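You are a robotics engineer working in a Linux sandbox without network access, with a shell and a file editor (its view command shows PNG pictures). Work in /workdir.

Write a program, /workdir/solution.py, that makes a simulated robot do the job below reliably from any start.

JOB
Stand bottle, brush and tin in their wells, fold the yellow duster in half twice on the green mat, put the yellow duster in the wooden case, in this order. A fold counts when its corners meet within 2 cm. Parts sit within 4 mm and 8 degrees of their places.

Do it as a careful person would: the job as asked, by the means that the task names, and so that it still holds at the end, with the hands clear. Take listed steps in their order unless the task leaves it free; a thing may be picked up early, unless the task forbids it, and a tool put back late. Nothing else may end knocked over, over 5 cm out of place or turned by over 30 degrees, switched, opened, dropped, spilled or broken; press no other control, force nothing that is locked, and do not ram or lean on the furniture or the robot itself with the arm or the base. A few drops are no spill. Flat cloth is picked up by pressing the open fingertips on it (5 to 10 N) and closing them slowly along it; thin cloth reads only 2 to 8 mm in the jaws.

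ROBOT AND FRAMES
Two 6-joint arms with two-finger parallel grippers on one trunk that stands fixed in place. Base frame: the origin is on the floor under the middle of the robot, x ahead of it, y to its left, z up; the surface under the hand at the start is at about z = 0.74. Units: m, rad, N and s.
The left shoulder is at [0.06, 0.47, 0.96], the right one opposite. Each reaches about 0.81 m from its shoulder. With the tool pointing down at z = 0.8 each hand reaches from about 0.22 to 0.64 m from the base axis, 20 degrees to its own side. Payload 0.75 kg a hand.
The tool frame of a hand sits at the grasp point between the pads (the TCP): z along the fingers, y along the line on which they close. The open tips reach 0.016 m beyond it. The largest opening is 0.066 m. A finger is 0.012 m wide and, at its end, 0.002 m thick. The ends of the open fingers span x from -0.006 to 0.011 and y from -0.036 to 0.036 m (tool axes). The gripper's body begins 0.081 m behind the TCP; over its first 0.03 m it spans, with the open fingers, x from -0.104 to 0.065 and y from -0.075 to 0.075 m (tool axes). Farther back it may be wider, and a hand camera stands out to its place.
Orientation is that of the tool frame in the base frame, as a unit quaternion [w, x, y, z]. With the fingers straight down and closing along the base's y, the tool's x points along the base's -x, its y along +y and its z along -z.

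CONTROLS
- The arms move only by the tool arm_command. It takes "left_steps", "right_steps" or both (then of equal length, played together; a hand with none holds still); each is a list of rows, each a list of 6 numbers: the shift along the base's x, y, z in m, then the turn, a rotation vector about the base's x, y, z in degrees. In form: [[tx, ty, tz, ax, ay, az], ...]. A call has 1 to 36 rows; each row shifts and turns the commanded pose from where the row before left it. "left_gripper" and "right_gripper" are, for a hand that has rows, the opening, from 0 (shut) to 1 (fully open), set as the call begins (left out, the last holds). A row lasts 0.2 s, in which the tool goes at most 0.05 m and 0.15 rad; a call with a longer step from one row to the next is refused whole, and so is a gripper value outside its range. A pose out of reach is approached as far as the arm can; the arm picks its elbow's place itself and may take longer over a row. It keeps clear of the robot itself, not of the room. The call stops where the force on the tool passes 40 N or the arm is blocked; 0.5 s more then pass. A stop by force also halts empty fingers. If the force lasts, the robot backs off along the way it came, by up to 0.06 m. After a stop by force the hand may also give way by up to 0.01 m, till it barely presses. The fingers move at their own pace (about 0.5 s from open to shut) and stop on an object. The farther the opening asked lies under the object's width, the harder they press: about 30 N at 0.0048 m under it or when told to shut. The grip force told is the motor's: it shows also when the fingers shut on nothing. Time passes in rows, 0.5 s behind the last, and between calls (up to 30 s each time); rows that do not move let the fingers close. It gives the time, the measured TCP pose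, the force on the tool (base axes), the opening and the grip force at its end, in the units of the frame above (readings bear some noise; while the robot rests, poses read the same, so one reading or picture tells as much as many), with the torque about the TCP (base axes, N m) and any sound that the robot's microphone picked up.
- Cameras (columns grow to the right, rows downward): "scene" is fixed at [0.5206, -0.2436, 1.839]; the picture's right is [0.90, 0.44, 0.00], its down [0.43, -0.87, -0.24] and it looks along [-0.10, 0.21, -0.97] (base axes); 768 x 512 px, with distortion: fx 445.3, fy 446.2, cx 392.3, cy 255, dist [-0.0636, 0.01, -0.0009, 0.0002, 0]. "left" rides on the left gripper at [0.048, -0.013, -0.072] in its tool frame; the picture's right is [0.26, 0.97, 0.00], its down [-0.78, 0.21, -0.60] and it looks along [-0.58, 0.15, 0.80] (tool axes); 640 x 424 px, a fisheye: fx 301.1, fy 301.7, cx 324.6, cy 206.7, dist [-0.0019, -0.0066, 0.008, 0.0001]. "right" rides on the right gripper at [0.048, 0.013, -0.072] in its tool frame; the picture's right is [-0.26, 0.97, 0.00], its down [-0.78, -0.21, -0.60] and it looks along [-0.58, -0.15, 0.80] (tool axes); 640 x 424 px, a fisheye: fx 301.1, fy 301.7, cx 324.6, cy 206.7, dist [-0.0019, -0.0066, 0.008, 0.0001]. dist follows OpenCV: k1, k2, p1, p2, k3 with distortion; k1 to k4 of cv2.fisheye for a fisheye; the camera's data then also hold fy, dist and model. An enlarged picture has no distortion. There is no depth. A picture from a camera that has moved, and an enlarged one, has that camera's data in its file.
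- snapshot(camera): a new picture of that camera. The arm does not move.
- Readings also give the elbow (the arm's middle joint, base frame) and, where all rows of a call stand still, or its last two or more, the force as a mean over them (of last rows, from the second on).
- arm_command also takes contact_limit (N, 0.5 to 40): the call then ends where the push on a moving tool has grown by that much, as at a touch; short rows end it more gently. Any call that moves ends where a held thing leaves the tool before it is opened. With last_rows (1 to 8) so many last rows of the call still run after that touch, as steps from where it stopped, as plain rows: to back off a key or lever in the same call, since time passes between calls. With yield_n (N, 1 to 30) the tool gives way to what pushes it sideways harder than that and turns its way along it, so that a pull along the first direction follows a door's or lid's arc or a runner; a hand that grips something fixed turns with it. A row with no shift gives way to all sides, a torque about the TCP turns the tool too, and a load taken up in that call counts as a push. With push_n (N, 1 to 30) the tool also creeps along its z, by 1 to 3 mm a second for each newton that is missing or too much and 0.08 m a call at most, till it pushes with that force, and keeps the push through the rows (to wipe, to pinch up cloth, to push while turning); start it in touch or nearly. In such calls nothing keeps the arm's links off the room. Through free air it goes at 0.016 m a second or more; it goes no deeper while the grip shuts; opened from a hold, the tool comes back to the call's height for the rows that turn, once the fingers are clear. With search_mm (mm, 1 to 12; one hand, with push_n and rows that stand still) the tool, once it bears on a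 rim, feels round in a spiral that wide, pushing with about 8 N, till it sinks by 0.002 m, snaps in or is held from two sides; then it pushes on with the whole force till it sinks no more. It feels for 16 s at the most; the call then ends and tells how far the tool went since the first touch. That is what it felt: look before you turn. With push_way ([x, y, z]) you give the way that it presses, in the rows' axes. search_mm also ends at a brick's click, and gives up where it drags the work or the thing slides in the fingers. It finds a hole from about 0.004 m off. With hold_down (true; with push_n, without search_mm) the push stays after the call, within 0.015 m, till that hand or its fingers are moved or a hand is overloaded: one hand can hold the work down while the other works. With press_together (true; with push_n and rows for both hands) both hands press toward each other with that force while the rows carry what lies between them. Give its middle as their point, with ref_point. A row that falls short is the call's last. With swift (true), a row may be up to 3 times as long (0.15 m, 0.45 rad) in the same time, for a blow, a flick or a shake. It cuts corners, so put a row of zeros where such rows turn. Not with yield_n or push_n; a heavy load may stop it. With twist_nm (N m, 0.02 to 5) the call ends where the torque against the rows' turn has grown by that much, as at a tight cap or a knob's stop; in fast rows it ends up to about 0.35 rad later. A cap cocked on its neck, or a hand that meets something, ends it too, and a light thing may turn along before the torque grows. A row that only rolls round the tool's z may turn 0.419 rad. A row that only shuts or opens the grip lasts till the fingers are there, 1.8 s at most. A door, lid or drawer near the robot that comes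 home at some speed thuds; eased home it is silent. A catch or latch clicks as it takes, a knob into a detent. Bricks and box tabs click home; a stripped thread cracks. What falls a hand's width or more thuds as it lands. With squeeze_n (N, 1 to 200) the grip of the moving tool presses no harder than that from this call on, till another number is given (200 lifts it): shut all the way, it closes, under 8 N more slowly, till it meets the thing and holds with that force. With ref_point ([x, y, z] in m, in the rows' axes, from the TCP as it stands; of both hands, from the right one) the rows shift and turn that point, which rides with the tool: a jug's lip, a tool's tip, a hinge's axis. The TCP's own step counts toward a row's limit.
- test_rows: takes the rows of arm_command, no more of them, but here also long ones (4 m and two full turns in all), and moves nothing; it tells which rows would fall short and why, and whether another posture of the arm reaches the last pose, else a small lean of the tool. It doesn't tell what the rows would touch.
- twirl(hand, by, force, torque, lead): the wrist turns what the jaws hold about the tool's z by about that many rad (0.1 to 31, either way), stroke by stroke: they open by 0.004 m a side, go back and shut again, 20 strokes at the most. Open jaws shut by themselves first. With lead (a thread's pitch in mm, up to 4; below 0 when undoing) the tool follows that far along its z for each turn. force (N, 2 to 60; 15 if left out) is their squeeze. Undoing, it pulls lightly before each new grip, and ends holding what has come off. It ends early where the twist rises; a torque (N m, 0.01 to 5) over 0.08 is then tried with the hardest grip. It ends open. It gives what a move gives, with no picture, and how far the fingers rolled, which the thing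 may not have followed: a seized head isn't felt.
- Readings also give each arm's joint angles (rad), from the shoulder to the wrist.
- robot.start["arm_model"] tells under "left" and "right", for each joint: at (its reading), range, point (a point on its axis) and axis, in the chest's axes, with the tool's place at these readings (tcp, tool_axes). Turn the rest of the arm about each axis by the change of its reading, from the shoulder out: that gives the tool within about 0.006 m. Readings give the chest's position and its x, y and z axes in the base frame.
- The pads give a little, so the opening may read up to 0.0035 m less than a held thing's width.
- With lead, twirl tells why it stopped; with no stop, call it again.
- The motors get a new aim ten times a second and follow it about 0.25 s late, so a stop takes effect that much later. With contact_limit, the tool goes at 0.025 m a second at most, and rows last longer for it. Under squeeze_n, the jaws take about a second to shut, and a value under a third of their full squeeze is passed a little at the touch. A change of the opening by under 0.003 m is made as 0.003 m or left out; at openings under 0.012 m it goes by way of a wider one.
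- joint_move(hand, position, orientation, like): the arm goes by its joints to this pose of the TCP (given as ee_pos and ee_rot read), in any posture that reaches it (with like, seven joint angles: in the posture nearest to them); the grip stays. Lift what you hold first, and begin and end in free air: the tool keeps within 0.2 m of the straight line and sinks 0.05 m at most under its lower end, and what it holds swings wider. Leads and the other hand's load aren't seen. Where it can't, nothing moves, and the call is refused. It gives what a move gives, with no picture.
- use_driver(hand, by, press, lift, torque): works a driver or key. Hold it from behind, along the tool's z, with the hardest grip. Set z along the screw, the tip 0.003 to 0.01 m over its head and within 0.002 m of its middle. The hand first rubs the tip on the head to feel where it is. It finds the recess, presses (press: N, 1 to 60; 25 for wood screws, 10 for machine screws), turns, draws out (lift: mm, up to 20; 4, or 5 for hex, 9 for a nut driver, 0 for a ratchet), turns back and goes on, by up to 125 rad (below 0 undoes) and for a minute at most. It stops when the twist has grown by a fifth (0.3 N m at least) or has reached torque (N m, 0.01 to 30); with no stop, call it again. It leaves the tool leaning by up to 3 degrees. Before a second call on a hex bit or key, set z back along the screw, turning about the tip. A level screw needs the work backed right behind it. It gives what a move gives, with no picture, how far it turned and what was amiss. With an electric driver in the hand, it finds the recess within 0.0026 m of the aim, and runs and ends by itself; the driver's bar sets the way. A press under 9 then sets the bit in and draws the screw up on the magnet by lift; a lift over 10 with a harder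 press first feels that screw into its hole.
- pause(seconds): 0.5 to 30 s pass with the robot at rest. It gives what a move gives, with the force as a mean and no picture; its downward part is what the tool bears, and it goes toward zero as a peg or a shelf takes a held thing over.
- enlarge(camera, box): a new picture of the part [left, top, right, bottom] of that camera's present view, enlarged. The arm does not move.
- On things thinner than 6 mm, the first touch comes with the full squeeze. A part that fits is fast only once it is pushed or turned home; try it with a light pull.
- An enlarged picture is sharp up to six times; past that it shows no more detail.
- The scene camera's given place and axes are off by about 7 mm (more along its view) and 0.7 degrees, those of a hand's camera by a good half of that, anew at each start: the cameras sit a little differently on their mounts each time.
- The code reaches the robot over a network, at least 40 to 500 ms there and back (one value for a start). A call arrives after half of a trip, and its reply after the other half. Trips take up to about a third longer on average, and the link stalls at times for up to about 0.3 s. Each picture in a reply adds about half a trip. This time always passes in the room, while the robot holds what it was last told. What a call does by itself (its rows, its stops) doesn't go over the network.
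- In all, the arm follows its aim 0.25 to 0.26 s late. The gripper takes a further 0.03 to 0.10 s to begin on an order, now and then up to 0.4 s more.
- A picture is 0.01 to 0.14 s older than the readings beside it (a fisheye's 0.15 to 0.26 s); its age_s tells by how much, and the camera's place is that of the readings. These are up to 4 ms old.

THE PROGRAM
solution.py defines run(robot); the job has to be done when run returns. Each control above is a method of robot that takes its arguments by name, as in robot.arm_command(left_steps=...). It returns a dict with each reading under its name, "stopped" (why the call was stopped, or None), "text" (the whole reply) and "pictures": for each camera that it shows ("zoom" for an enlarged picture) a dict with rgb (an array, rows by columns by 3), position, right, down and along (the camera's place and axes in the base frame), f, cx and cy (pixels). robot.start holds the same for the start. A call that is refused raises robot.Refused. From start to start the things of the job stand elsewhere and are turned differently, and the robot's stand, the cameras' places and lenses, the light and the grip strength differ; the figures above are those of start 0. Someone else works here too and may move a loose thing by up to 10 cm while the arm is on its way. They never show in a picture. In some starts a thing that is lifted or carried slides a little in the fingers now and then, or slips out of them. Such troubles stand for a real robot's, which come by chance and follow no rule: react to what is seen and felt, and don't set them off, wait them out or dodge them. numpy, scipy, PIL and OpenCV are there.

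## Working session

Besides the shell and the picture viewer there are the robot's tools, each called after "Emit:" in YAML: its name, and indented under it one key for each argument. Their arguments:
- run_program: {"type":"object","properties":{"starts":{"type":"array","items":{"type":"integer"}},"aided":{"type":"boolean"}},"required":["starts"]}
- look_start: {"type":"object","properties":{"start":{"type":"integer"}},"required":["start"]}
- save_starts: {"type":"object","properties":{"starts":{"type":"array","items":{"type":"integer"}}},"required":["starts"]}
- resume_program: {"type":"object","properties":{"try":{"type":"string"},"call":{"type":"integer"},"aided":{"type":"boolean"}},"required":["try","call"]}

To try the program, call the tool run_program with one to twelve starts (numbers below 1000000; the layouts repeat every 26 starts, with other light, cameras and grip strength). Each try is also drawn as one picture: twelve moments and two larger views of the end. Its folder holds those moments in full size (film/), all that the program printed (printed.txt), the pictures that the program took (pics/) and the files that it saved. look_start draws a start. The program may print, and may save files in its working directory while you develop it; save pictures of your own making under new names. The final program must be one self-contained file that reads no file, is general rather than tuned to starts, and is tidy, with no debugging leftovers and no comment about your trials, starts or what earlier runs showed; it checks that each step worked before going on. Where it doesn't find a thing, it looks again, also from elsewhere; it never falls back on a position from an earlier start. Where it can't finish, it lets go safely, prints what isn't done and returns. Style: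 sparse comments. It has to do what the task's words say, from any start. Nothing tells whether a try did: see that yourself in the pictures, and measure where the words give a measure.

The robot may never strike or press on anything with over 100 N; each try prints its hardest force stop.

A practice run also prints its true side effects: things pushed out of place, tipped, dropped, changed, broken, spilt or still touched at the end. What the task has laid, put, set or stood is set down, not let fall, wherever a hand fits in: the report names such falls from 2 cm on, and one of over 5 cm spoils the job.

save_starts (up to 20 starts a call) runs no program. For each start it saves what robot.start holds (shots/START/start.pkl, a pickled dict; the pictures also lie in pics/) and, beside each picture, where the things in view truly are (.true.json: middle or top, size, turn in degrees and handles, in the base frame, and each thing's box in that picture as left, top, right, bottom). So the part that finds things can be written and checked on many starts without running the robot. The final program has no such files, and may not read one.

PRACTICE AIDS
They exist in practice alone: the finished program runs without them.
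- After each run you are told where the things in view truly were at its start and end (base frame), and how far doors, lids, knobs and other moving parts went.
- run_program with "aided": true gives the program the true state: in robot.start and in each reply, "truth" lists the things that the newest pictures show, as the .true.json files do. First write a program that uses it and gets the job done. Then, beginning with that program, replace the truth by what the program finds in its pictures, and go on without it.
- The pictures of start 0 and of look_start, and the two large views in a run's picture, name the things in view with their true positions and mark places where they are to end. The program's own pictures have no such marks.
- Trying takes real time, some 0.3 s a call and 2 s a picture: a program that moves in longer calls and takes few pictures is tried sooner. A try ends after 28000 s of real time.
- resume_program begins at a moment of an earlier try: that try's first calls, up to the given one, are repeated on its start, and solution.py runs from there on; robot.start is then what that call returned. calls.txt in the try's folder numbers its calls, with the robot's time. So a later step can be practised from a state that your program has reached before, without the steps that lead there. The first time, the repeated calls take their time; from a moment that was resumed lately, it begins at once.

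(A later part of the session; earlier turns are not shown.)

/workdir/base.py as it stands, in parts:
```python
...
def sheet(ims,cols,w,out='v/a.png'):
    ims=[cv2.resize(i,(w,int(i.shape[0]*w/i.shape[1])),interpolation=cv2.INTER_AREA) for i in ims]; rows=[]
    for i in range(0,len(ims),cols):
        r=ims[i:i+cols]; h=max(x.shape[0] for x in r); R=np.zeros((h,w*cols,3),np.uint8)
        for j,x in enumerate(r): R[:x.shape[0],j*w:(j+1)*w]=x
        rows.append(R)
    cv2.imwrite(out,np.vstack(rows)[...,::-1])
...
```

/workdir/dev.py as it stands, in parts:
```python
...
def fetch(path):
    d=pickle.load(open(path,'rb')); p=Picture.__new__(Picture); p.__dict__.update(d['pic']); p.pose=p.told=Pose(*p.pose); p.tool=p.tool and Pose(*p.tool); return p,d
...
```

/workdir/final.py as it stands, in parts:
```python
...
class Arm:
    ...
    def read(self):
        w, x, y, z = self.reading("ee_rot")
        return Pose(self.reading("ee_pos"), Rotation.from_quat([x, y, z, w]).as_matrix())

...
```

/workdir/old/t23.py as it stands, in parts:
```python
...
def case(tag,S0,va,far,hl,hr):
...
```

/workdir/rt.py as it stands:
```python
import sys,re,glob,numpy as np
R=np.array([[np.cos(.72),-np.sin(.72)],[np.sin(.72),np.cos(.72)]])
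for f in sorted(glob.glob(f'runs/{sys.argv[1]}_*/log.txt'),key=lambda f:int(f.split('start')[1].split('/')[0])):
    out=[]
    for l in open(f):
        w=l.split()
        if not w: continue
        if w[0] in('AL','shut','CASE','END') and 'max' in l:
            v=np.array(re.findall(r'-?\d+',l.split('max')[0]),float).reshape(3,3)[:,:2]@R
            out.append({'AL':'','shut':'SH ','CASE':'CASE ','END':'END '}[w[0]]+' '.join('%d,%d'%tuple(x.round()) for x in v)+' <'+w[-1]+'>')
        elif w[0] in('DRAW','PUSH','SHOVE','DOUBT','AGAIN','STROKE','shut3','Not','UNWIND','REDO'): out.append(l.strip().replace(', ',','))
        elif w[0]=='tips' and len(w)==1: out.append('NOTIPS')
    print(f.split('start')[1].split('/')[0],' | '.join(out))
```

```bash
cd /workdir && python3 rt.py 147; for s in 256 258 238; do echo == $s; tail -22 runs/147_start$s/log.txt | cut -c1-200; done; grep -l Stopped runs/147_*/log.txt
```

```text
237 1,-13 4,-3 8,1 <16/16> | shut3 2.7 | SH -1,-13 -4,1 -1,3 <16/17> | -2,-10 -8,19 -1,34 <44/44> | DRAW x 24 0.55 | -2,-9 -6,19 2,25 <34/34> | DRAW x 24 0.55 | -1,-7 -7,19 3,14 <27/27> | END -1,-7 -7,19 2,16 <27/27>
238 -2,-9 3,-3 3,-4 <9/9> | shut3 2.7 | SH -3,-11 1,-3 2,-6 <11/11> | -8,-6 -4,5 3,23 <31/31>
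240 -5,8 -41,5 -27,6 <41/41> | DRAW y 24 0.25 | -4,6 -42,2 -29,5 <42/42> | DRAW y 24 0.25 | -4,6 -40,4 -27,15 <40/40> | DRAW y 24 0.25 | -3,4 -41,2 -30,17 <40/40> | DRAW x 24 0.25 | -3,4 -37,-4 -21,6 <36/37> | shut3 8.6 | SH -3,-1 -35,-10 -25,10 <37/37> | -8,-5 -44,-1 -29,32 <44/44> | DRAW x 24 0.25 | -10,-3 -43,-6 -25,18 <43/43> | DRAW x 12 0.25 | -10,-2 -43,-6 -25,17 <43/43> | DRAW x 11 0.25 | -10,-1 -41,-6 -25,14 <42/42> | DRAW x 11 0.25 | -9,2 -42,-6 -25,13 <42/43> | END -9,-1 -41,-8 -26,13 <42/42>
243 2,-4 19,-2 16,-6 <19/19> | shut3 2.5 | SH 2,-4 11,4 9,-1 <13/14> | 1,0 8,14 8,13 <16/18> | END 0,0 8,13 6,13 <15/17>
245 6,0 7,-10 -1,-11 <13/14> | shut3 2.7 | SH 6,0 4,-9 -4,-8 <14/14> | 5,3 1,-2 -6,0 <12/13> | END 5,3 1,-2 -6,-1 <13/13>
246 3,-8 5,1 -1,-9 <11/14> | shut3 3.3 | SH 3,-8 -2,6 -8,-1 <15/17> | 2,-8 -3,20 -6,19 <29/29> | DRAW x 24 0.55 | 2,-22 2,1 0,-3 <23/24> | END 3,-21 3,2 0,-1 <23/24>
249 1,2 7,-3 -1,-11 <13/16> | shut3 2.5 | SH 1,2 3,0 -3,-4 <8/13> | 0,4 1,7 -3,10 <10/14> | END 1,3 2,6 -3,9 <9/14>
251 3,1 12,-1 3,-3 <12/18> | shut3 3.8 | SH 3,2 7,-1 -1,0 <9/15> | 3,4 4,7 -3,9 <9/15> | END 3,4 4,7 -3,9 <9/15>
253 -2,4 -3,-8 -3,3 <12/13> | shut3 4.6 | SH -1,3 -7,-8 -6,2 <12/14> | -2,5 -11,-1 -6,10 <13/15> | END -2,5 -11,-1 -6,10 <13/15>
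255 1,2 9,-2 6,-2 <9/11> | shut3 2.7 | SH 1,1 3,-1 2,-1 <4/7> | 0,3 -2,6 2,9 <9/12> | END -1,3 -3,6 0,11 <11/13>
256 AGAIN a corner of the duster is not where it was seen | AGAIN a corner of the duster is not where it was seen | AGAIN a corner of the duster is not where it was seen | AGAIN a corner of the duster is not where it was seen | AGAIN a corner of the duster is not where it was seen
258 2,-3 -1,-2 -11,-11 <16/16> | DRAW y 14 0.25 | 3,-3 2,2 -5,-1 <8/9> | shut3 2.5 | SH 3,-4 -7,9 -13,9 <21/21> | 3,-6 -5,20 -11,23 <32/32> | DRAW x 15 0.55 | 4,-6 -6,17 -9,11 <25/26>
== 256
see 0.00 [0, 0, 0]
case 0 0.93 422 [-4, -2] 1.2
upset [436, 412] [('0.93', 0)]
found tin 0 [436, 412]
tin 0.5/0  
shut 38.2 [-2, 0, -3]
carried 60 38.2
[3, 0, -19] [4, 7, 12, 9, 11, 10] > [1, -2, 3] 0/-0 1.0/1.0/61 T[-1, 3, -1]/1
well 0.89 [0, 0, -1] 2 T[-1, 3, 0]/0
wall 0.76 [-3, 1, 0] [-4, 102]
case 0 0.86 405 [0, 3] -0.9
duster 0 0.073 [253, 287, 251]
AGAIN a corner of the duster is not where it was seen
duster 0 0.073 [253, 288, 251]
AGAIN a corner of the duster is not where it was seen
duster 0 0.073 [254, 287, 251]
AGAIN a corner of the duster is not where it was seen
duster 0 0.073 [253, 288, 251]
AGAIN a corner of the duster is not where it was seen
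duster 0 0.073 [252, 287, 252]
AGAIN a corner of the duster is not where it was seen
Stopped: a corner of the duster is not where it was seen. Not done: fold the duster twice; put the duster in the case; bring the case back to its place.
== 258
sweep 0 2 z10.0 in29 l-0.29 F3
shut3 2.5
shut [[5, -1, 6], [-11, 2, 5], [-16, -2, 5]] max 21/21
STOP row 28 (left hand): the force on the tool passed its limit at 52 N (the reading
AL [[6, -3, 5], [-17, 12, 4], [-23, 10, 5]] max 32/32
tips [-6, -16] [26, -30] [4, -16]
DRAW x 15 0.55
land ['5.9>4.1 F5']
land ['4.1>3.7 F13']
pin [1, -6, 0] [7.9, 4.9, 10.6]
AL [[7, -2, 5], [-16, 9, 7], [-14, 3, 5]] max 25/26
tips [5, -16] [28, -22] [4, -12]
in case 11741 [-95, -85] [11, 56]
wall 0.04 [11, -1, 11] [-36, 102]
case 0 0.00 0 [0, 0] -1.7
case 1 0.04 13 [-5, -4] 4.9
case 2 0.49 165 [4, -7] -179.8
wall 0.00 [0, 0, 0] [43, -102]
case 0 0.49 165 [0, 0] -179.8
wall 0.00 [0, 0, 0] [43, -102]
case 0 0.49 165 [0, 0] -179.8
Stopped: the case could not be slid along. Not done: put the duster in the case; bring the case back to its place.
== 238
tips [5, -7] [6, -6] [5, -5]
size [1, 10]
MAT [[4, -8, 0], [4, 0, 5], [5, -2, 5]] max 9/9
land ['1.3>-0.3 F8']
land ['-0.3>-0.3 F10']
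sweep 38 38 z-0.3 in8 l-0.13 F9
sweep 33 34 z-0.2 in11 l-0.14 F9
sweep 28 29 z-0.1 in15 l-0.17 F9
sweep 23 21 z-0.0 in22 l-0.21 F17
sweep 18 17 z-0.1 in24 l-0.27 F14
sweep 13 11 z0.3 in28 l-0.32 F5
sweep 8 7 z0.3 in28 l-0.32 F4
sweep 0 3 z0.7 in33 l-0.34 F6
shut3 2.7
shut [[5, -10, 0], [3, -2, 6], [5, -3, 6]] max 11/11
AL [[-2, -10, 1], [-6, 1, 5], [-13, 19, 3]] max 31/31
tips [0, -4] [14, -22] [2, -4]
in case 16338 [-93, -68] [31, 83]
wall 1.00 [-7, -1, 0] [-127, 81]
case 0 0.23 66 [-24, 27] 12.4
case 1 0.16 45 [21, 1] 8.2
Stopped: the case is not in sight. Not done: put the duster in the case; bring the case back to its place.
runs/147_start237/log.txt
runs/147_start238/log.txt
runs/147_start240/log.txt
runs/147_start256/log.txt
runs/147_start258/log.txt
```

View /workdir/runs/147_start258/film.png

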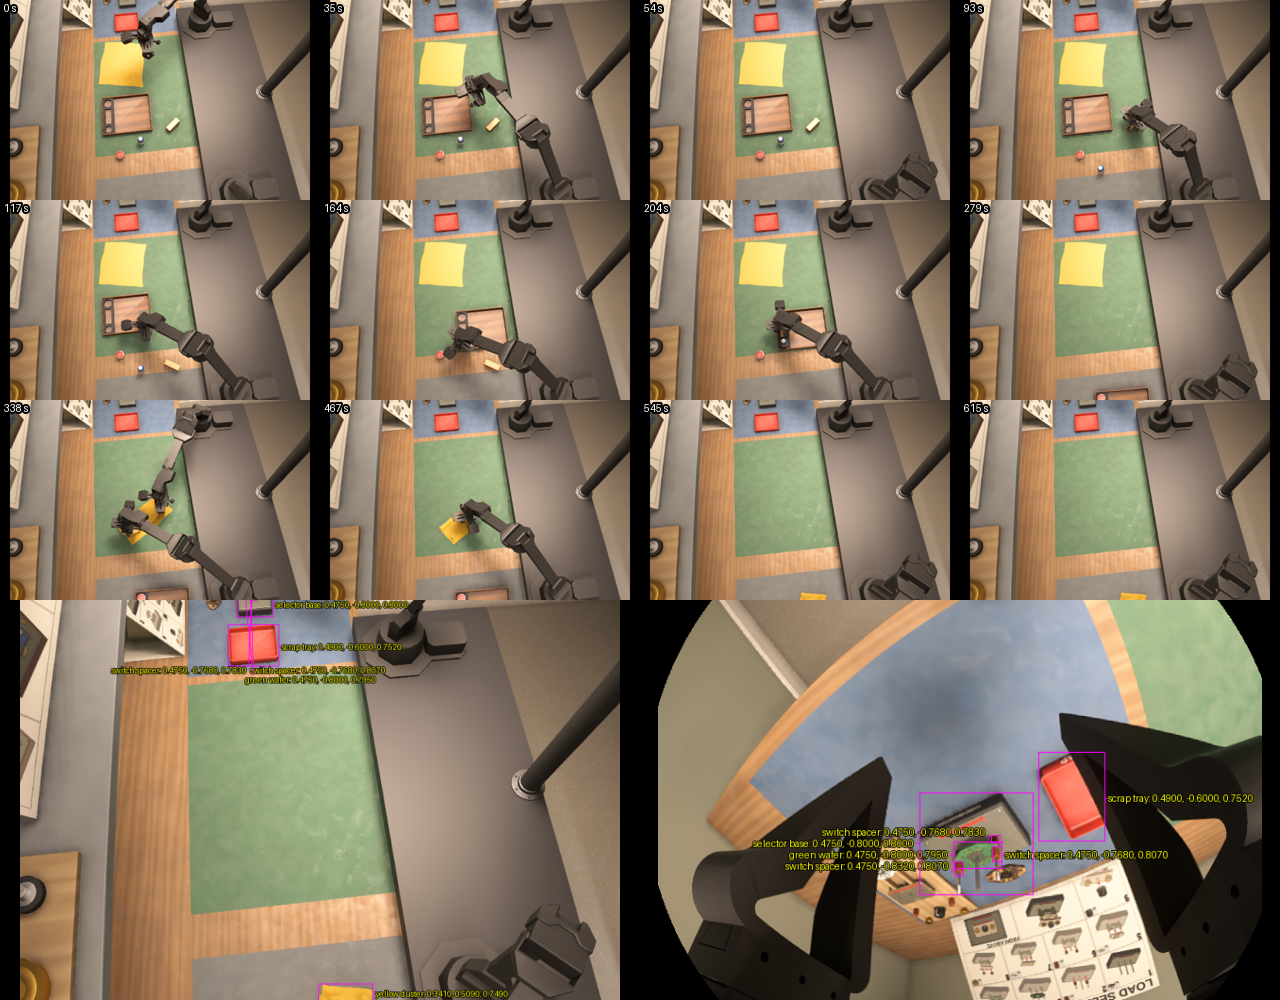

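```bash
cd /workdir && sed -n 330,437p src/g_wells.py; grep -n -B3 -A3 -i "stop" runs/147_start258/calls.txt | head -30; ls runs/147_start258/ runs/147_start258/film; grep -E "^(case|wall)" runs/147_start258/log.txt | head -20
```

```text
    def choose(self, part, parking):
        """The next move of a part, and whether it ends in the well."""
        direct = None if parking or fallen(part.pose) else self.plan(part, part.alike(self.case @ part.well))
        if direct and direct.ease > 0:
            return direct, True
        spot, plans = self.free_spot(part, parking or self.case), []
        for R in [np.eye(3), ON_END, ON_END.T, part.pose.R] if fallen(part.pose) else [np.eye(3)]:
            plans.append(self.plan(part, [part.resting(rot_z(yaw) @ R, spot) for yaw in YAWS]))
            if plans[-1].ease > 0:
                break
        plan = max(plans, key=lambda plan: plan.ease)
        if direct and (direct.ease > plan.ease - 0.2 or norm(spot - part.pose.p) < 0.02):
            return direct, True
        return plan, False

    def handle(self, part, parking=None):
        """Stand the part in its well, or, where the case is to be parked, out of its way."""
        misses = 0
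        for _ in range(14):
            if part.seated or parking and part not in self.in_the_way(parking):
                return
            plan, to_well = self.choose(part, parking)
            hand = self.take(part, plan)
            misses = misses + 1 if hand is None else 0
            try:
                if hand is None:
                    part.pose = None
                else:
                    (self.insert if to_well else self.put_down)(part, plan.goal, hand)
            except Slipped:
                print('SLIPPED', check(self, part))  #dev
                self.recover(part)
            if part.pose is None:
                self.see_case()
                self.locate([part], True, plan.place.p if misses and misses % 2 == 0 else None)
        raise Trouble(f"the {part.name} could not be set in place")

    def swept(self, goal, points):
        return np.min([Solid(self.case.toward(goal, t), CASE_HALF, 1).distance(points) for t in np.linspace(0, 1, 12)], 0)

    def in_the_way(self, goal):
        gaps = [(part, *(self.swept(g, part.pose @ part.points).min() for g in (goal, self.case)))
                for part in self.parts if not part.seated]
        return [part for part, gap, now in gaps if gap < min(0.03, now - 0.004) or now < 0 or fallen(part.pose)]

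    def working_place(self):
        """A place for the case with all wells in easy reach and few parts in the way."""
        places = [Pose([x, y, TABLE]) for x in np.arange(0.36, self.case.p[0] + 0.02, 0.02)
                  for y in np.arange(self.case.p[1], 0.4, 0.02)]
        return min(places, key=lambda place: len(self.in_the_way(place)) + 2 * norm(place.p - self.case.p)
                   + 30 * max(0, norm((place @ self.parts[-1].well.p - SHOULDER[self.arm.side])[:2]) - 0.595))

    def free_spot(self, part, goal):
        spots = np.array([[x, y, TABLE] for x in np.arange(0.3, 0.56, 0.02) for y in np.arange(0.15, 0.6, 0.02)])
        gap = np.min([self.swept(goal, spots)] + [p.solid.distance(spots) for p in self.parts if p is not part], 0)
        strain = (np.abs(norm((spots - SHOULDER[self.arm.side])[:, :2]) - 0.41) - 0.11).clip(0)
        return spots[(norm(spots - part.pose.p) + 10 * (0.085 - gap).clip(0) + 2 * strain).argmin()]

    def slide(self, goal):
        """Slide the case along the table by its wall."""
        rig, arm = self.rig, self.arm
        way, opening, options = unit(goal.p - self.case.p), 0.03, []
        loose = [p.solid for p in self.parts if not p.seated]
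        inside = [p.solid for p in self.parts if p.seated]
        inside += [Solid(self.case @ self.cloth.pose, self.cloth.half, self.cloth.height)] if self.cloth else []
        for point, along, _ in zip(*rectangle(CASE_HALF - WALL / 2, 0.014, 0.015, 0.025)):
            for facing_way in (along, -along) if point[0] < INSERT_X - 0.02 else ():
                poses = [arm.reach(place @ point, tool_axes(place.yaw + heading(facing_way)))
                         for place in (self.case.toward(goal, t) for t in np.linspace(0, 1, 6))]
                ease = min(self.ease(poses, opening, loose), self.ease(poses[:1], opening, inside))
                lever = abs(np.cross(self.case.R @ point, way)[2])
                lean = max(np.arccos(-pose.R[2, 2]) for pose in poses)
                options.append((min(ease, 1) - 6 * lever - 2 * lean - 0.05 * abs(inverse(arm.side, poses[0])[5]), poses))
        poses = max(options, key=lambda option: option[0])[1]
        rig.travel({arm: Pose(at_height(poses[0].p, HIGH), poses[0].R)}, grips={arm: FULL_OPEN})
        arm.follow([poses[0] + UP * 0.06], rest=1)
        pic = arm.look()
        fit = self.fit_case(pic, self.case, sway(pic, self.case, 0.005, 0.012))
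        print('wall %.2f' % fit.share, mm((fit.pose @ self.case.inv() @ poses[0]).p - poses[0].p), mm(self.case.inv() @ poses[0].p)[:2])  #dev
        if fit.share < 0.4:
            self.rise()
            return self.see_case()
        shift = fit.pose @ (self.case.inv() @ poses[0].p) - poses[0].p
        poses = [pose + shift * [1, 1, 0] for pose in poses]
        arm.follow([poses[0] + UP * 0.03, poses[0]], 0.015, grips={arm: opening}, rest=1)
        arm.grip(0, 4)
        if 0.002 < arm.width < 0.011:
            arm.follow(poses[1:], 0.012, free=False, rest=1)
            for _ in range(2):
                rig.nudge({arm: (poses[-1].p - arm.pose.p) * [1, 1, 0]})
        before, after = (Pose(pose.p * [1, 1, 0], rot_z(heading(pose.R[:, 1]))) for pose in (poses[0], arm.pose))
        arm.grip(0.02, 3)
        rig.lift([arm], 0.04)
        self.rise()
        self.see_case(after @ before.inv() @ self.case)

    def bring(self, goal, within, tries=3):
        """Slide the case to the goal, first clearing its way."""
        for _ in range(tries):
            gap = self.case.gap(goal)
            if norm(gap[:3]) + 0.12 * abs(gap[5]) < within:
                return
            for part in self.in_the_way(goal):
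                self.handle(part, goal)
            self.slide(goal)
        if norm(self.case.p - goal.p) > 0.042:
            raise Trouble("the case could not be slid along")
runs/147_start258/:
al1.pkl
al2.pkl
al3.pkl
al4.pkl
before20.pkl
belowl.pkl
belowr.pkl
bottle01_see.pkl
bottle02_see.pkl
bottle03_see.pkl
bottle07_see.pkl
bottle08_see.pkl
bottle09_see.pkl
bottle10_over.pkl
bottle11_over.pkl
bottle12_over.pkl
bottle13_well.pkl
brush04_see.pkl
brush05_see.pkl
brush06_see.pkl
brush14_see.pkl
brush15_see.pkl
brush16_see.pkl
brush17_over.pkl
brush18_over.pkl
brush19_over.pkl
brush20_well.pkl
calls.txt
case.pkl
film
film.png
locate0.pkl
log.txt
marks.txt
mat.pkl
pics
printed.txt
solution.py
tgt.pkl
tin21_see.pkl
tin22_see.pkl
tin23_see.pkl
tin24_over.pkl
tin25_over.pkl
tin26_over.pkl
tin27_over.pkl
tin28_over.pkl
tin29_well.pkl
up20.pkl

runs/147_start258/film:
00_0s.png
01_35s.png
02_54s.png
03_93s.png
04_117s.png
05_164s.png
06_204s.png
07_279s.png
08_338s.png
09_467s.png
10_545s.png
11_615s.png
case 0 0.81 556 [0, 0] 0.1
wall 0.86 [-2, 0, 2] [-98, 102]
case 0 0.80 590 [-1, -1] 0.2
wall 0.79 [-2, -2, 1] [11, 102]
case 0 0.46 90 [-1, -4] -1.7
wall 0.04 [11, -1, 11] [-36, 102]
case 0 0.00 0 [0, 0] -1.7
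case 1 0.04 13 [-5, -4] 4.9
case 2 0.49 165 [4, -7] -179.8
wall 0.00 [0, 0, 0] [43, -102]
case 0 0.49 165 [0, 0] -179.8
wall 0.00 [0, 0, 0] [43, -102]
case 0 0.49 165 [0, 0] -179.8
```

```bash
cd /workdir && cat > t1.py <<'EOF'
exec(open('base.py').read())
ims=[]
for f in sorted(glob.glob('runs/14[467]_*/nocorner.pkl')):
    p,d=fetch(f); ims.append(p.rgb.clip(0,255).astype(np.uint8).copy()); cv2.putText(ims[-1],f,(5,20),0,.6,(255,255,255),1)
for f in ['runs/147_start258/al3.pkl','runs/147_start258/case.pkl','runs/147_start238/al2.pkl']:
    p,d=fetch(f); ims.append(p.rgb.clip(0,255).astype(np.uint8).copy()); cv2.putText(ims[-1],f,(5,20),0,.6,(255,255,255),1)
for f in sorted(glob.glob('runs/147_start238/pics/*.png'))[-5:]+sorted(glob.glob('runs/147_start238/film/*.*g'))[-3:-2]:
    ims.append(cv2.imread(f)[...,::-1].copy()); cv2.putText(ims[-1],f[5:],(5,20),0,.6,(255,255,255),1)
sheet(ims,4,480)
EOF
python3 t1.py
```

```text
(no output)
```

View /workdir/v/a.png

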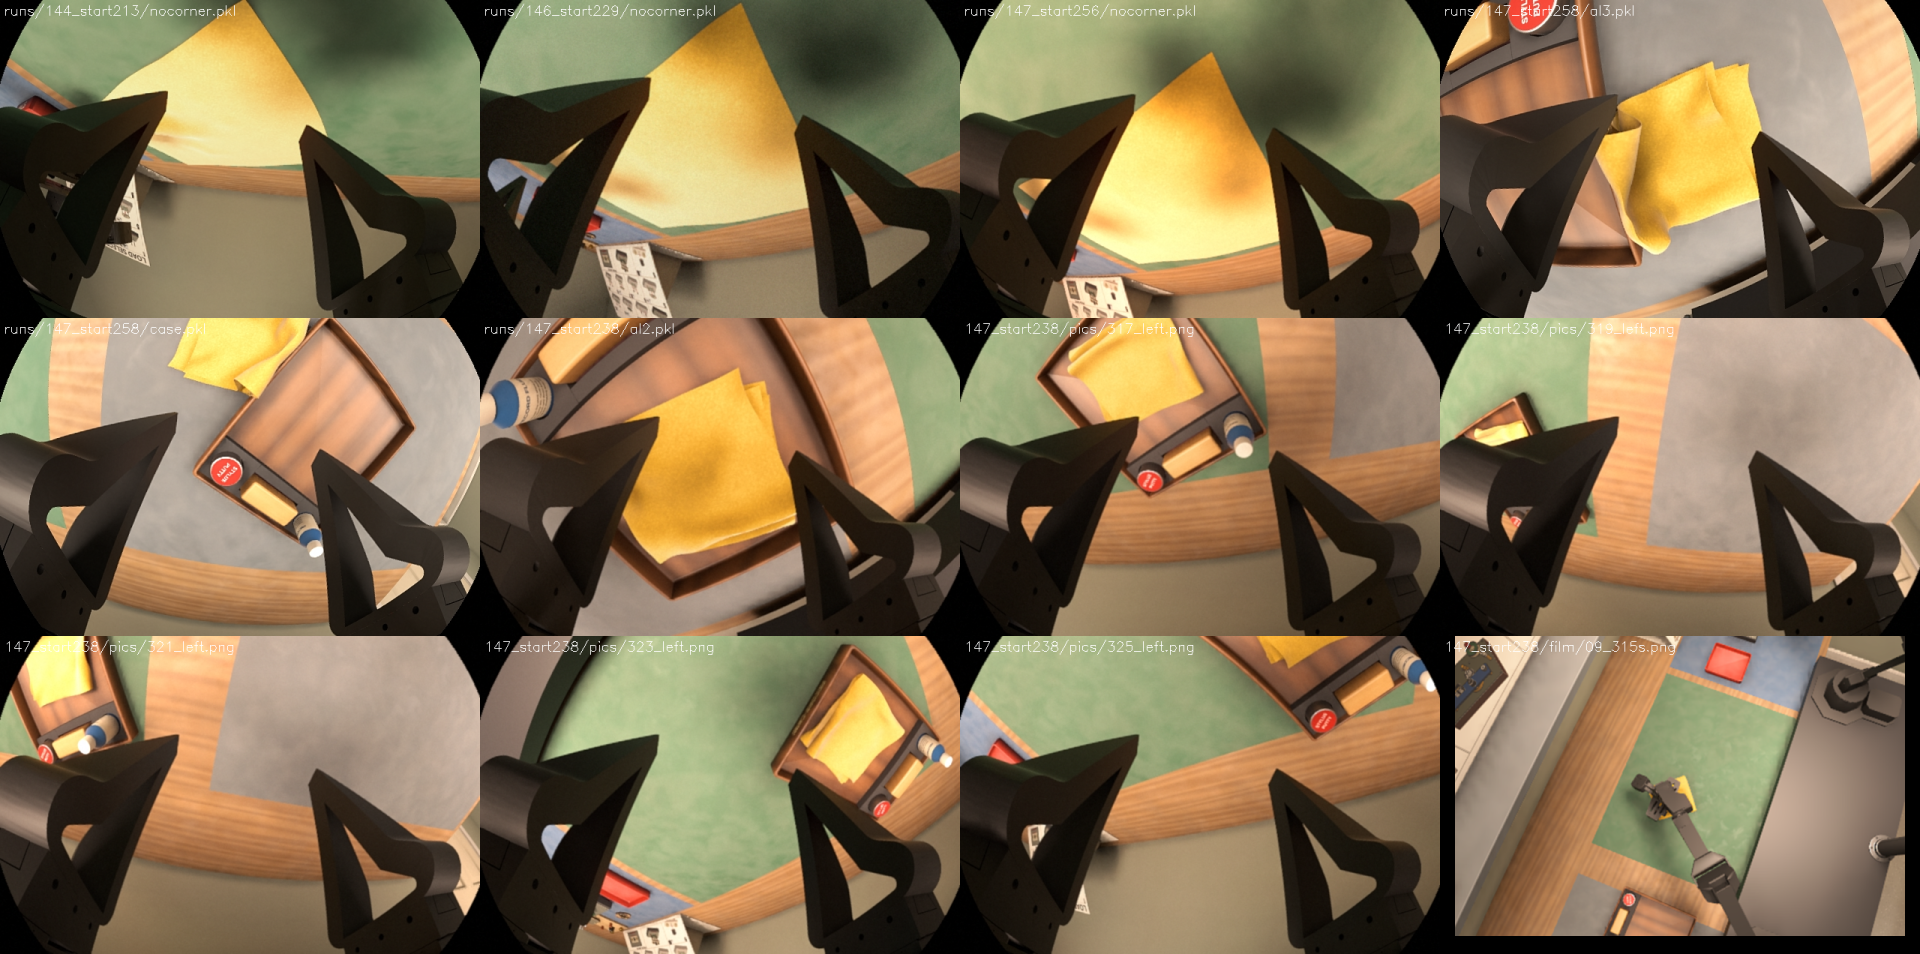

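```bash
cd /workdir && cat runs/147_start258/marks.txt; echo; awk '$1+0>=288 && $1+0<=325' runs/147_start258/calls.txt | cut -c1-220 | head -50; tail -32 runs/147_start258/log.txt | head -14; sed -n '/^def find_case/,/^class/p' src/*.py; sed -n '/^def fit_shape/,/^def /p' src/c_fit.py
```

```text
e1:225 AL:270 AL:283 MAT:286 shut:302 AL:310 AL:325 
288 457.0 s snapshot
289 458.2 s arm_command
290 459.9 s arm_command
291 461.4 s arm_command
292 462.7 s arm_command
293 464.0 s arm_command
294 465.3 s arm_command
295 466.6 s arm_command
296 468.2 s arm_command
297 469.5 s arm_command
298 470.8 s arm_command
299 472.1 s arm_command
300 473.4 s arm_command
301 474.5 s arm_command
302 474.7 s enlarge
303 476.4 s arm_command
304 484.3 s arm_command
305 490.5 s arm_command
306 492.2 s arm_command
307 494.7 s arm_command
308 500.0 s arm_command
309 500.2 s snapshot
310 500.6 s enlarge
311 506.0 s arm_command
312 507.1 s arm_command
313 508.6 s arm_command
314 510.1 s arm_command
315 511.4 s arm_command
316 512.8 s arm_command
317 514.4 s arm_command
318 516.0 s arm_command
319 517.6 s arm_command
320 519.2 s arm_command
321 520.5 s arm_command
322 521.8 s arm_command
323 527.3 s arm_command
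324 527.5 s snapshot
325 527.8 s enlarge
MAT [[4, 0, 4], [-1, 3, 7], [-3, -4, 7]] max 8/9
land ['0.8>0.3 F7']
sweep 38 38 z0.3 in9 l-0.13 F10
sweep 33 34 z0.2 in12 l-0.14 F7
sweep 28 27 z0.3 in16 l-0.16 F10
STOP row 3 (left hand): the held thing left the tool; the commanded pose is now the 
sweep 23 21 z0.5 in23 l-0.21 F1
sweep 18 18 z0.5 in25 l-0.27 F2
sweep 13 13 z6.3 in25 l-0.29 F2
sweep 8 8 z6.9 in25 l-0.29 F2
sweep 0 2 z10.0 in29 l-0.29 F3
shut3 2.5
shut [[5, -1, 6], [-11, 2, 5], [-16, -2, 5]] max 21/21
STOP row 28 (left hand): the force on the tool passed its limit at 52 N (the reading
def find_case(rig):
    for pic in rig.lookouts(rig.left):
        fits = [fit_shape(pic, case_shape, pose, level_spread(0.008, 0.08), pic.hidden) for pose in case_guesses(pic)]
        best = max(fits, key=lambda fit: fit.share * (fit.count > 40))
        if best.share > 0.4:
            return best.pose
    raise Trouble("the case is not in sight")


# ---------------------------------------------------------------- room for the hand

def lattice(low, high, gap):
    axes = [np.linspace(a, b, int((b - a) / gap) + 2) for a, b in zip(low, high)]
    points = np.stack(np.meshgrid(*axes), -1).reshape(-1, 3)
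    return points[((points == low) | (points == high)).any(1)]


HAND_BODY = np.vstack([lattice([-0.04, -0.075, -0.15], [0.04, 0.075, -0.081], 0.026),
                       lattice([-0.104, -0.028, -0.16], [-0.04, 0.028, -0.081], 0.026),
                       lattice([0.03, -0.025, -0.11], [0.065, 0.025, -0.065], 0.02)])
FINGER = np.array([[x, y, z] for z in np.r_[16:-20:-5, -28:-65:-12]
                   for x in np.linspace(np.interp(z, [-58, 16], [-17, -1.5]), np.interp(z, [-40, 16], [19, 8.5]), 3)
                   for y in (0, np.interp(z, [-40, 16], [22, 2]))]) / 1e3


def hand_points(width):
    finger = FINGER + [0, width / 2, 0]
    return np.vstack([HAND_BODY, finger, finger * [1, -1, 1]])


class Solid:
def fit_shape(pic, shape, pose, spread, hidden=None, search=True):
    """Fit a shape to a picture. The columns of spread are the likely shifts and turns of its pose."""
    spread = np.diag(spread) if np.ndim(spread) == 1 else spread
    spread = spread[:, norm(spread.T) > 0]
    u = search_shape(pic, shape, pose, spread, hidden) if search else np.zeros(spread.shape[1])
    image = cv2.GaussianBlur(pic.rgb.astype(np.float32), (0, 0), 0.7)
    for reach in (6, 4, 3, 2.5):
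        at = pose.nudged(spread @ u)
        points, uv, n, step = seen_edges(pic, shape, at, hidden)
        offset = match_edges(image, uv, n, step, reach) if len(points) else np.zeros(0)
        found = np.isfinite(offset)
        if found.sum() < 8:
            return Fit(pose, np.zeros((6, 6)), 0.0, 0, np.inf)
        full = np.einsum("ijk,ij->ik", pixel_slopes(pic, at, points, uv, np.eye(6) * 0.01), n)[found] * 100
        slopes, offset, du = full @ spread, offset[found], np.zeros(len(u))
        for width in np.array([1, 0.6, 0.4, 0.3]) * reach:
            weight = 0.25 / (1 + ((offset - slopes @ du) / width) ** 2) ** 2
            normal = slopes.T @ (slopes * weight[:, None]) + np.eye(len(u))
            du = np.linalg.solve(normal, slopes.T @ (weight * offset) - u)
        u = u + du
    left = np.abs(offset - slopes @ du)
    good = left < 1.5
    return Fit(pose.nudged(spread @ u), full.T @ (full * weight[:, None]), good.sum() / len(points),
               int(good.sum()), np.sqrt(np.mean(np.minimum(left, 1.5) ** 2)))


def sway(pic, pose, shift, turn):
```

```bash
cd /workdir && sed -n 1,289p src/b_arm.py
```

```text
# ---------------------------------------------------------------- arms

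JOINT_PLAY = np.array([0.5, 0.5, 1.0, 2.0, 2.0, 3.0]) / 1e3
FULL_OPEN = 0.066


def friction_leads(q):
    """How far the command has to lead joints that turn back, and joints that turn ahead."""
    wrist = UPPER_ARM * np.sin(q[1] + ELBOW_KINK) + FOREARM * np.sin(q[1] + q[2])
    hand = HAND * (np.sin(q[1] + q[2]) * np.cos(q[4]) + np.cos(q[1] + q[2]) * np.sin(q[4]) * np.cos(q[3]))
    return np.array([[-2.0, -3 - 74 * wrist - 23 * hand, -14.0, -3.0, -3.5, -3.5],
                     [1.5, 9 - 26 * wrist - 25 * hand, -1.0, 3.0, 3.5, 3.0]]) / 1e3


def slack(q):
    """How far a posture is from the stretched arm, the straight wrist and the joints' ends (rad)."""
    return min(q[2] - 0.45, 2.95 - q[2], q[4] - 0.28, 2.15 - q[4], 2.9 - abs(q[3]), 3.0 - abs(q[5]), 1.25 - q[1])


def tip_offset(R, width=0.0):
    """From the TCP to the middle of the fingertips, at the height of their lowest corner."""
    tips = np.array([[x, y * width / 2, 0.016] for x in (-0.0015, 0.0085) for y in (-1, 1)]) @ R.T
    return at_height(tips.mean(0), tips[:, 2].min())


def on_tips(point, R, width=0.0):
    return Pose(point - tip_offset(R, width), R)


def resting_pose(arm):
    return Pose([0.24, arm.sign * 0.66, 1.0], tool_axes(arm.sign * 0.3))


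class Arm:
    """One arm. Poses and joint angles are the true ones: the readings corrected by the surveyed offsets."""

    def __init__(self, rig, side):
        self.rig, self.side = rig, side
        self.sign = 1 if side == "left" else -1
        self.offsets, self.mount_error = np.zeros(6), np.zeros(6)
        self.mount = self.read.inv() @ Picture(rig.state["pictures"][side]).told
        self.way, self.learned = np.zeros(6), np.zeros((2, 6))
        self.command, self.q, self.rests = self.read, self.joints, 0

    def reading(self, name):
        return self.rig.state[f"{self.side}_{name}"]

    @property
    def read(self):
        w, x, y, z = self.reading("ee_rot")
        return Pose(self.reading("ee_pos"), Rotation.from_quat([x, y, z, w]).as_matrix())

    @property
    def joints(self):
        return inverse(self.side, self.read) + self.offsets

    @property
    def pose(self):
        return forward(self.side, self.joints)

    @property
    def aim(self):
        return forward(self.side, self.q)

    @property
    def width(self):
        return self.reading("grip_width")

    @property
    def tip(self):
        pose = self.pose
        return pose.p + tip_offset(pose.R, self.width)

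    @property
    def camera(self):
        return self.mount.nudged(self.mount_error)

    def rebase(self, learn=True):
        """Take up the path from where the arm has got to; a free arm also shows its friction."""
        self.q = self.joints
        back, ahead = friction_leads(self.q)
        if learn and np.abs(self.way[1:3]).min() == 1:
            self.rests += 1
            due = forward(self.side, self.q - self.offsets + back + (ahead - back) * (self.way + 1) / 2)
            if norm(self.command.p - due.p) > 0.025:
                print('OFFSET', mm(self.command.p - due.p))  #dev
                self.rests = 1
            self.command = self.command.toward(due, 1 / self.rests)
        lead = inverse(self.side, self.command) + self.offsets - self.q
        back, ahead = np.array([back, ahead]) + self.learned
        way = 2 * (lead - back) / np.maximum(ahead - back, 1e-3) - 1
        if learn:
            way = np.where(np.abs(self.way) == 1, self.way * 2, way)
            self.learned += [(way < -1) * (lead - back), (way > 1) * (lead - ahead)]
            wider, most = self.learned[1] - self.learned[0], 0.4 * np.diff(friction_leads(self.q), axis=0)[0]
            excess = wider - np.clip(wider, -most, most)
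            self.learned += [excess * (way >= 0), -excess * (way < 0)]
        self.way = np.clip(way, -1, 1)

    def resync(self):
        self.command, self.rests = self.read, 1
        self.learned[:] = 0
        self.rebase(learn=False)

    def commands(self, path):
        out = []
        for q in path:
            self.way = np.clip(self.way + (q - self.q) / JOINT_PLAY, -1, 1)
            self.q = q
            back, ahead = friction_leads(q) + self.learned
            out.append(forward(self.side, q - self.offsets + back + (ahead - back) * (self.way + 1) / 2))
        return out

    def reach(self, point, R, width=0.0):
        """A pose with the fingertips at the point, leaning away from R only as far as the reach demands."""
        axis = np.cross(UP, flat(heading(SHOULDER[self.side] - point)))
        best, most = None, -np.inf
        for lean in sorted(np.arange(-0.4, 0.85, 0.025), key=abs):
            pose = on_tips(point, rot(axis * lean) @ R, width)
            room = slack(inverse(self.side, pose))
            if room > 0.12:
                return pose
            if room > most:
                best, most = pose, room
        return best

    def swing(self, pose, step=0.04):
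        """Joint path straight through joint space."""
        goal = inverse(self.side, pose)
        fine = [forward(self.side, q) for q in np.linspace(self.q, goal, 9)]
        gaps = np.array([a.gap(b) for a, b in zip(fine, fine[1:])])
        n = int(8 * max(norm(gaps[:, :3]).max() / step, norm(gaps[:, 3:]).max() / min(0.13, 4 * step))) + 1
        return list(np.linspace(self.q, goal, n + 1)[1:])

    def follow(self, poses, step=0.04, **options):
        return self.rig.move({self: poses}, step, **options)

    def grip(self, width, rows=1, **options):
        return self.rig.play({self: [self.q] * rows}, grips={self: width}, **options)

    def look(self):
        pic = Picture(self.rig.robot.snapshot(camera=self.side)["pictures"][self.side])
        pic.q = inverse(self.side, pic.told @ self.mount.inv())
        pic.tool = forward(self.side, pic.q + self.offsets)
        pic.pose = pic.tool @ self.camera
        pic.hidden = finger_mask(pic, self.width)
        return pic


class Rig:
    def __init__(self, robot):
        self.robot, self.state = robot, robot.start
        self.left, self.right = self.arms = Arm(self, "left"), Arm(self, "right")
        self.overview = Picture(robot.start["pictures"]["scene"])

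    def send(self, rows, grips=None, **options):
        """Run rows of [shift, turn]; returns why they were stopped, or None."""
        options.update({arm.side + "_gripper": float(np.clip(w / FULL_OPEN, 0, 1)) for arm, w in (grips or {}).items()})
        steps = {arm.side + "_steps": [[round(float(v), 7) for v in np.r_[g[:3], np.degrees(g[3:])]] for g in gaps]
                 for arm, gaps in rows.items()}
        for i in range(0, len(next(iter(rows.values()))), 36):
            self.state = self.robot.arm_command(**{name: r[i:i + 36] for name, r in steps.items()}, **options)
            if self.state["stopped"]:
                print('STOP', self.state["stopped"][11:90])  #dev
                for arm in rows:
                    arm.resync()
                return self.state["stopped"]
        return None

    def play(self, paths, rest=0, holding=False, **options):
        """Run joint paths side by side. Unless something is held, go on where a thing leaves the fingers."""
        n = max(len(path) for path in paths.values()) + rest
        paths = {arm: path + path[-1:] * (n - len(path)) for arm, path in paths.items()}
        for _ in range(3):
            rows = {arm: [] for arm in paths}
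            for poses in zip(*[arm.commands(path) for arm, path in paths.items()]):
                gaps = [arm.command.gap(pose) for arm, pose in zip(paths, poses)]
                parts = int(max(max(norm(g[:3]) / 0.049, norm(g[3:]) / 0.147) for g in gaps)) + 1
                for arm, pose, gap in zip(paths, poses, gaps):
                    rows[arm] += [gap / parts] * parts
                    arm.command = pose
            stop = self.send(rows, **options)
            if not stop or holding or "left the tool" not in stop:
                break
            done = sum(norm(np.array(path) - arm.q) for arm, path in paths.items()).argmin()
            paths = {arm: path[done:] for arm, path in paths.items()}
        return stop

    def move(self, routes, step=0.03, free=True, **options):
        """Straight lines through the poses, the arms keeping in step."""
        if free:
            for arm in routes:
                arm.rebase()
        paths, last = {arm: [] for arm in routes}, [arm.aim for arm in routes]
        for poses in zip(*routes.values()):
            gaps = [a.gap(b) for a, b in zip(last, poses)]
            n = int(max(max(norm(g[:3]) / step, norm(g[3:]) / 0.1) for g in gaps)) + 1
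            for arm, start, gap in zip(routes, last, gaps):
                paths[arm] += [inverse(arm.side, start.nudged(gap * (i + 1) / n)) for i in range(n)]
            last = poses
        return self.play(paths, **options)

    def nudge(self, gaps, n=2, rest=1, **options):
        """Shift and turn the commands as they stand, keeping the press of arms that are in touch."""
        gaps = {arm: np.r_[gap, np.zeros(6 - len(gap))] for arm, gap in gaps.items()}
        n = max(n, int(max(max(norm(g[:3]) / 0.04, norm(g[3:]) / 0.12) for g in gaps.values())) + 1)
        for arm, gap in gaps.items():
            arm.command, arm.q = arm.command.nudged(gap), inverse(arm.side, arm.aim.nudged(gap))
        return self.send({arm: [gap / n] * n + [0 * gap] * rest for arm, gap in gaps.items()}, **options)

    def settle(self, goals, within=0.002, tries=2, **options):
        for _ in range(tries):
            if max(norm(arm.pose.p - pose.p) for arm, pose in goals.items()) > within:
                self.move({arm: [pose] for arm, pose in goals.items()}, 0.008, **options)

    def land(self, goals, press, grips=None):
        """Set the fingertips down at the goals, make sure that they touch, and press by aiming deeper."""
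        self.move({arm: [pose + UP * 0.035, pose + UP * 0.014] for arm, pose in goals.items()}, grips=grips)
        self.move({arm: [pose + UP * 0.012, pose + UP * 0.004] for arm, pose in goals.items()}, 0.004)
        for arm in goals:
            arm.rebase()
        self.nudge({arm: arm.pose.gap(pose) for arm, pose in goals.items()}, 3, 1)
        sinking = list(goals)
        for _ in range(4):
            heights = {arm: arm.tip[2] for arm in sinking}
            self.nudge({arm: -UP * press[arm] for arm in sinking}, 2, 1)
            print('land', ['%.1f>%.1f F%.0f' % ((z - TABLE) * 1e3, (a.tip[2] - TABLE) * 1e3, a.reading('force')[2]) for a, z in heights.items()])  #dev
            sinking = [arm for arm, z in heights.items() if z - arm.tip[2] > 0.25 * press[arm]]
            if not sinking:
                break

    def lift(self, arms, height, **options):
        for arm in arms:
            arm.q = arm.joints
        self.move({arm: [arm.aim + UP * 0.004, arm.aim + UP * 0.012] for arm in arms}, 0.006, False, **options)
        return self.move({arm: [arm.aim + UP * (height - 0.012)] for arm in arms}, 0.02, False, **options)

    def unwind(self, arm):
        """Bring a wrist that has flipped over back to the posture that all paths are planned for."""
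        pose = resting_pose(arm)
        q = inverse(arm.side, pose)
        x, y, z, w = Rotation.from_matrix(pose.R).as_quat().tolist()
        self.state = self.robot.joint_move(hand=arm.side, position=pose.p.tolist(), orientation=[w, x, y, z],
                                           like=np.insert(q, 2, 0).tolist())
        arm.resync()

    def travel(self, goals, step=0.04, **options):
        for arm in goals:
            if arm.reading("joint angles")[5] < 0:
                print('UNWIND', arm.reading("joint angles"))  #dev
                self.unwind(arm)
            arm.rebase()
        return self.play({arm: arm.swing(pose, step) for arm, pose in goals.items()}, **options)

    def let_go(self):
        """Lower whatever is held, open the hands and raise them."""
        for arm in self.arms:
            arm.resync()
            if 0.0003 < arm.width < 0.045 and arm.reading("grip_force") > 5:
                arm.follow([arm.aim - UP * max(0, arm.tip[2] - TABLE - 0.012)], 0.01, free=False, contact_limit=8)
            arm.grip(min(arm.width + 0.02, FULL_OPEN), 4)
            if arm.tip[2] < TABLE + 0.13:
                self.lift([arm], TABLE + 0.15 - arm.tip[2])

    def park(self, *arms, **options):
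        return self.travel({arm: resting_pose(arm) for arm in arms or self.arms}, **options)

    def look(self, points=None):
        """A picture from the scene camera, enlarged on the points if there are any."""
        if points is None:
            pic = Picture(self.robot.snapshot(camera="scene")["pictures"]["scene"])
        else:
            pic = Picture(self.robot.enlarge(camera="scene", box=self.overview.box(points, 3))["pictures"]["zoom"])
        pic.pose = self.overview.pose
        return pic

    def lookouts(self, arm, near=None):
        """Pictures of the table: from above, then with a hand's camera from several places. With near, from there first."""
        places = [np.array([x, y * arm.sign, TABLE]) for y in (0.25, 0.45, 0.05) for x in (0.32, 0.52)]
        for place in [near] * (near is not None) + [None] + places:
            if place is None:
                self.park()
                yield self.look()
            else:
                axes = tool_axes(heading(place - SHOULDER[arm.side]))
                self.travel({arm: arm.reach(at_height(place, TABLE + 0.2), axes)}, grips={arm: FULL_OPEN}, rest=1)
                yield arm.look()
```

```bash
cd /workdir; for r in $(seq 60 147); do f=$(ls -d runs/${r}_* runs/0${r}_* 2>/dev/null | head -1); [ -n "$f" ] && echo "$r $(grep -A1 -E 'def (stow|take_stack)' $f/solution.py | grep -v '^--' | tr -s ' ' | tr '\n' ' ' | cut -c1-230)"; done | awk '{k=$0; sub(/^[0-9]+ /,"",k); if(k!=p) print; p=k}'; grep -h -B1 "^STOP" runs/14[467]_*/log.txt | grep -v '^--' | awk '/^STOP/{print p, $5,$6,$7,$8} {p=$1}' | sort | uniq -c; ls *.md notes* 2>/dev/null
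```

```text
60  def stow(self, corner, out, case):  """Take all four corners and draw the duster over the wall into the case.""" 
70  def stow(self, edge, s, case):  """Pinch the middle of the folded edge and draw the duster over the wall into the case.""" 
91  def stow(self, k, yaw, case):  """Pinch the folded side and draw the duster over the wall into the case.""" 
92  def stow(self, k, yaw, case, aside=0.055, depth=0.026, tilt=0.17):  """Pinch the open side and draw the duster over the wall into the case.""" 
122  def take_stack(self, corner, s, v):  """Lift all four layers at the open side. Returns where they are held."""  def stow(self, corner, s, v, case):  """Draw the folded duster by its open side over the wall into the case.""" 
123  def stow(self, edge, s, case):  """Pinch the middle of the folded edge and lay the duster into the case.""" 
124  def take_stack(self, edge, inward):  """The inner fingertip stays on the layers while the outer one sweeps their folded edge up against it."""  def stow(self, edge, inward, case):  """Draw the duster by its folded edge over the w
     38 land hand): the force on
      2 land hand): the held thing
      1 shut hand): the force on
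      1 shut hand): the held thing
     13 sweep hand): the held thing
```

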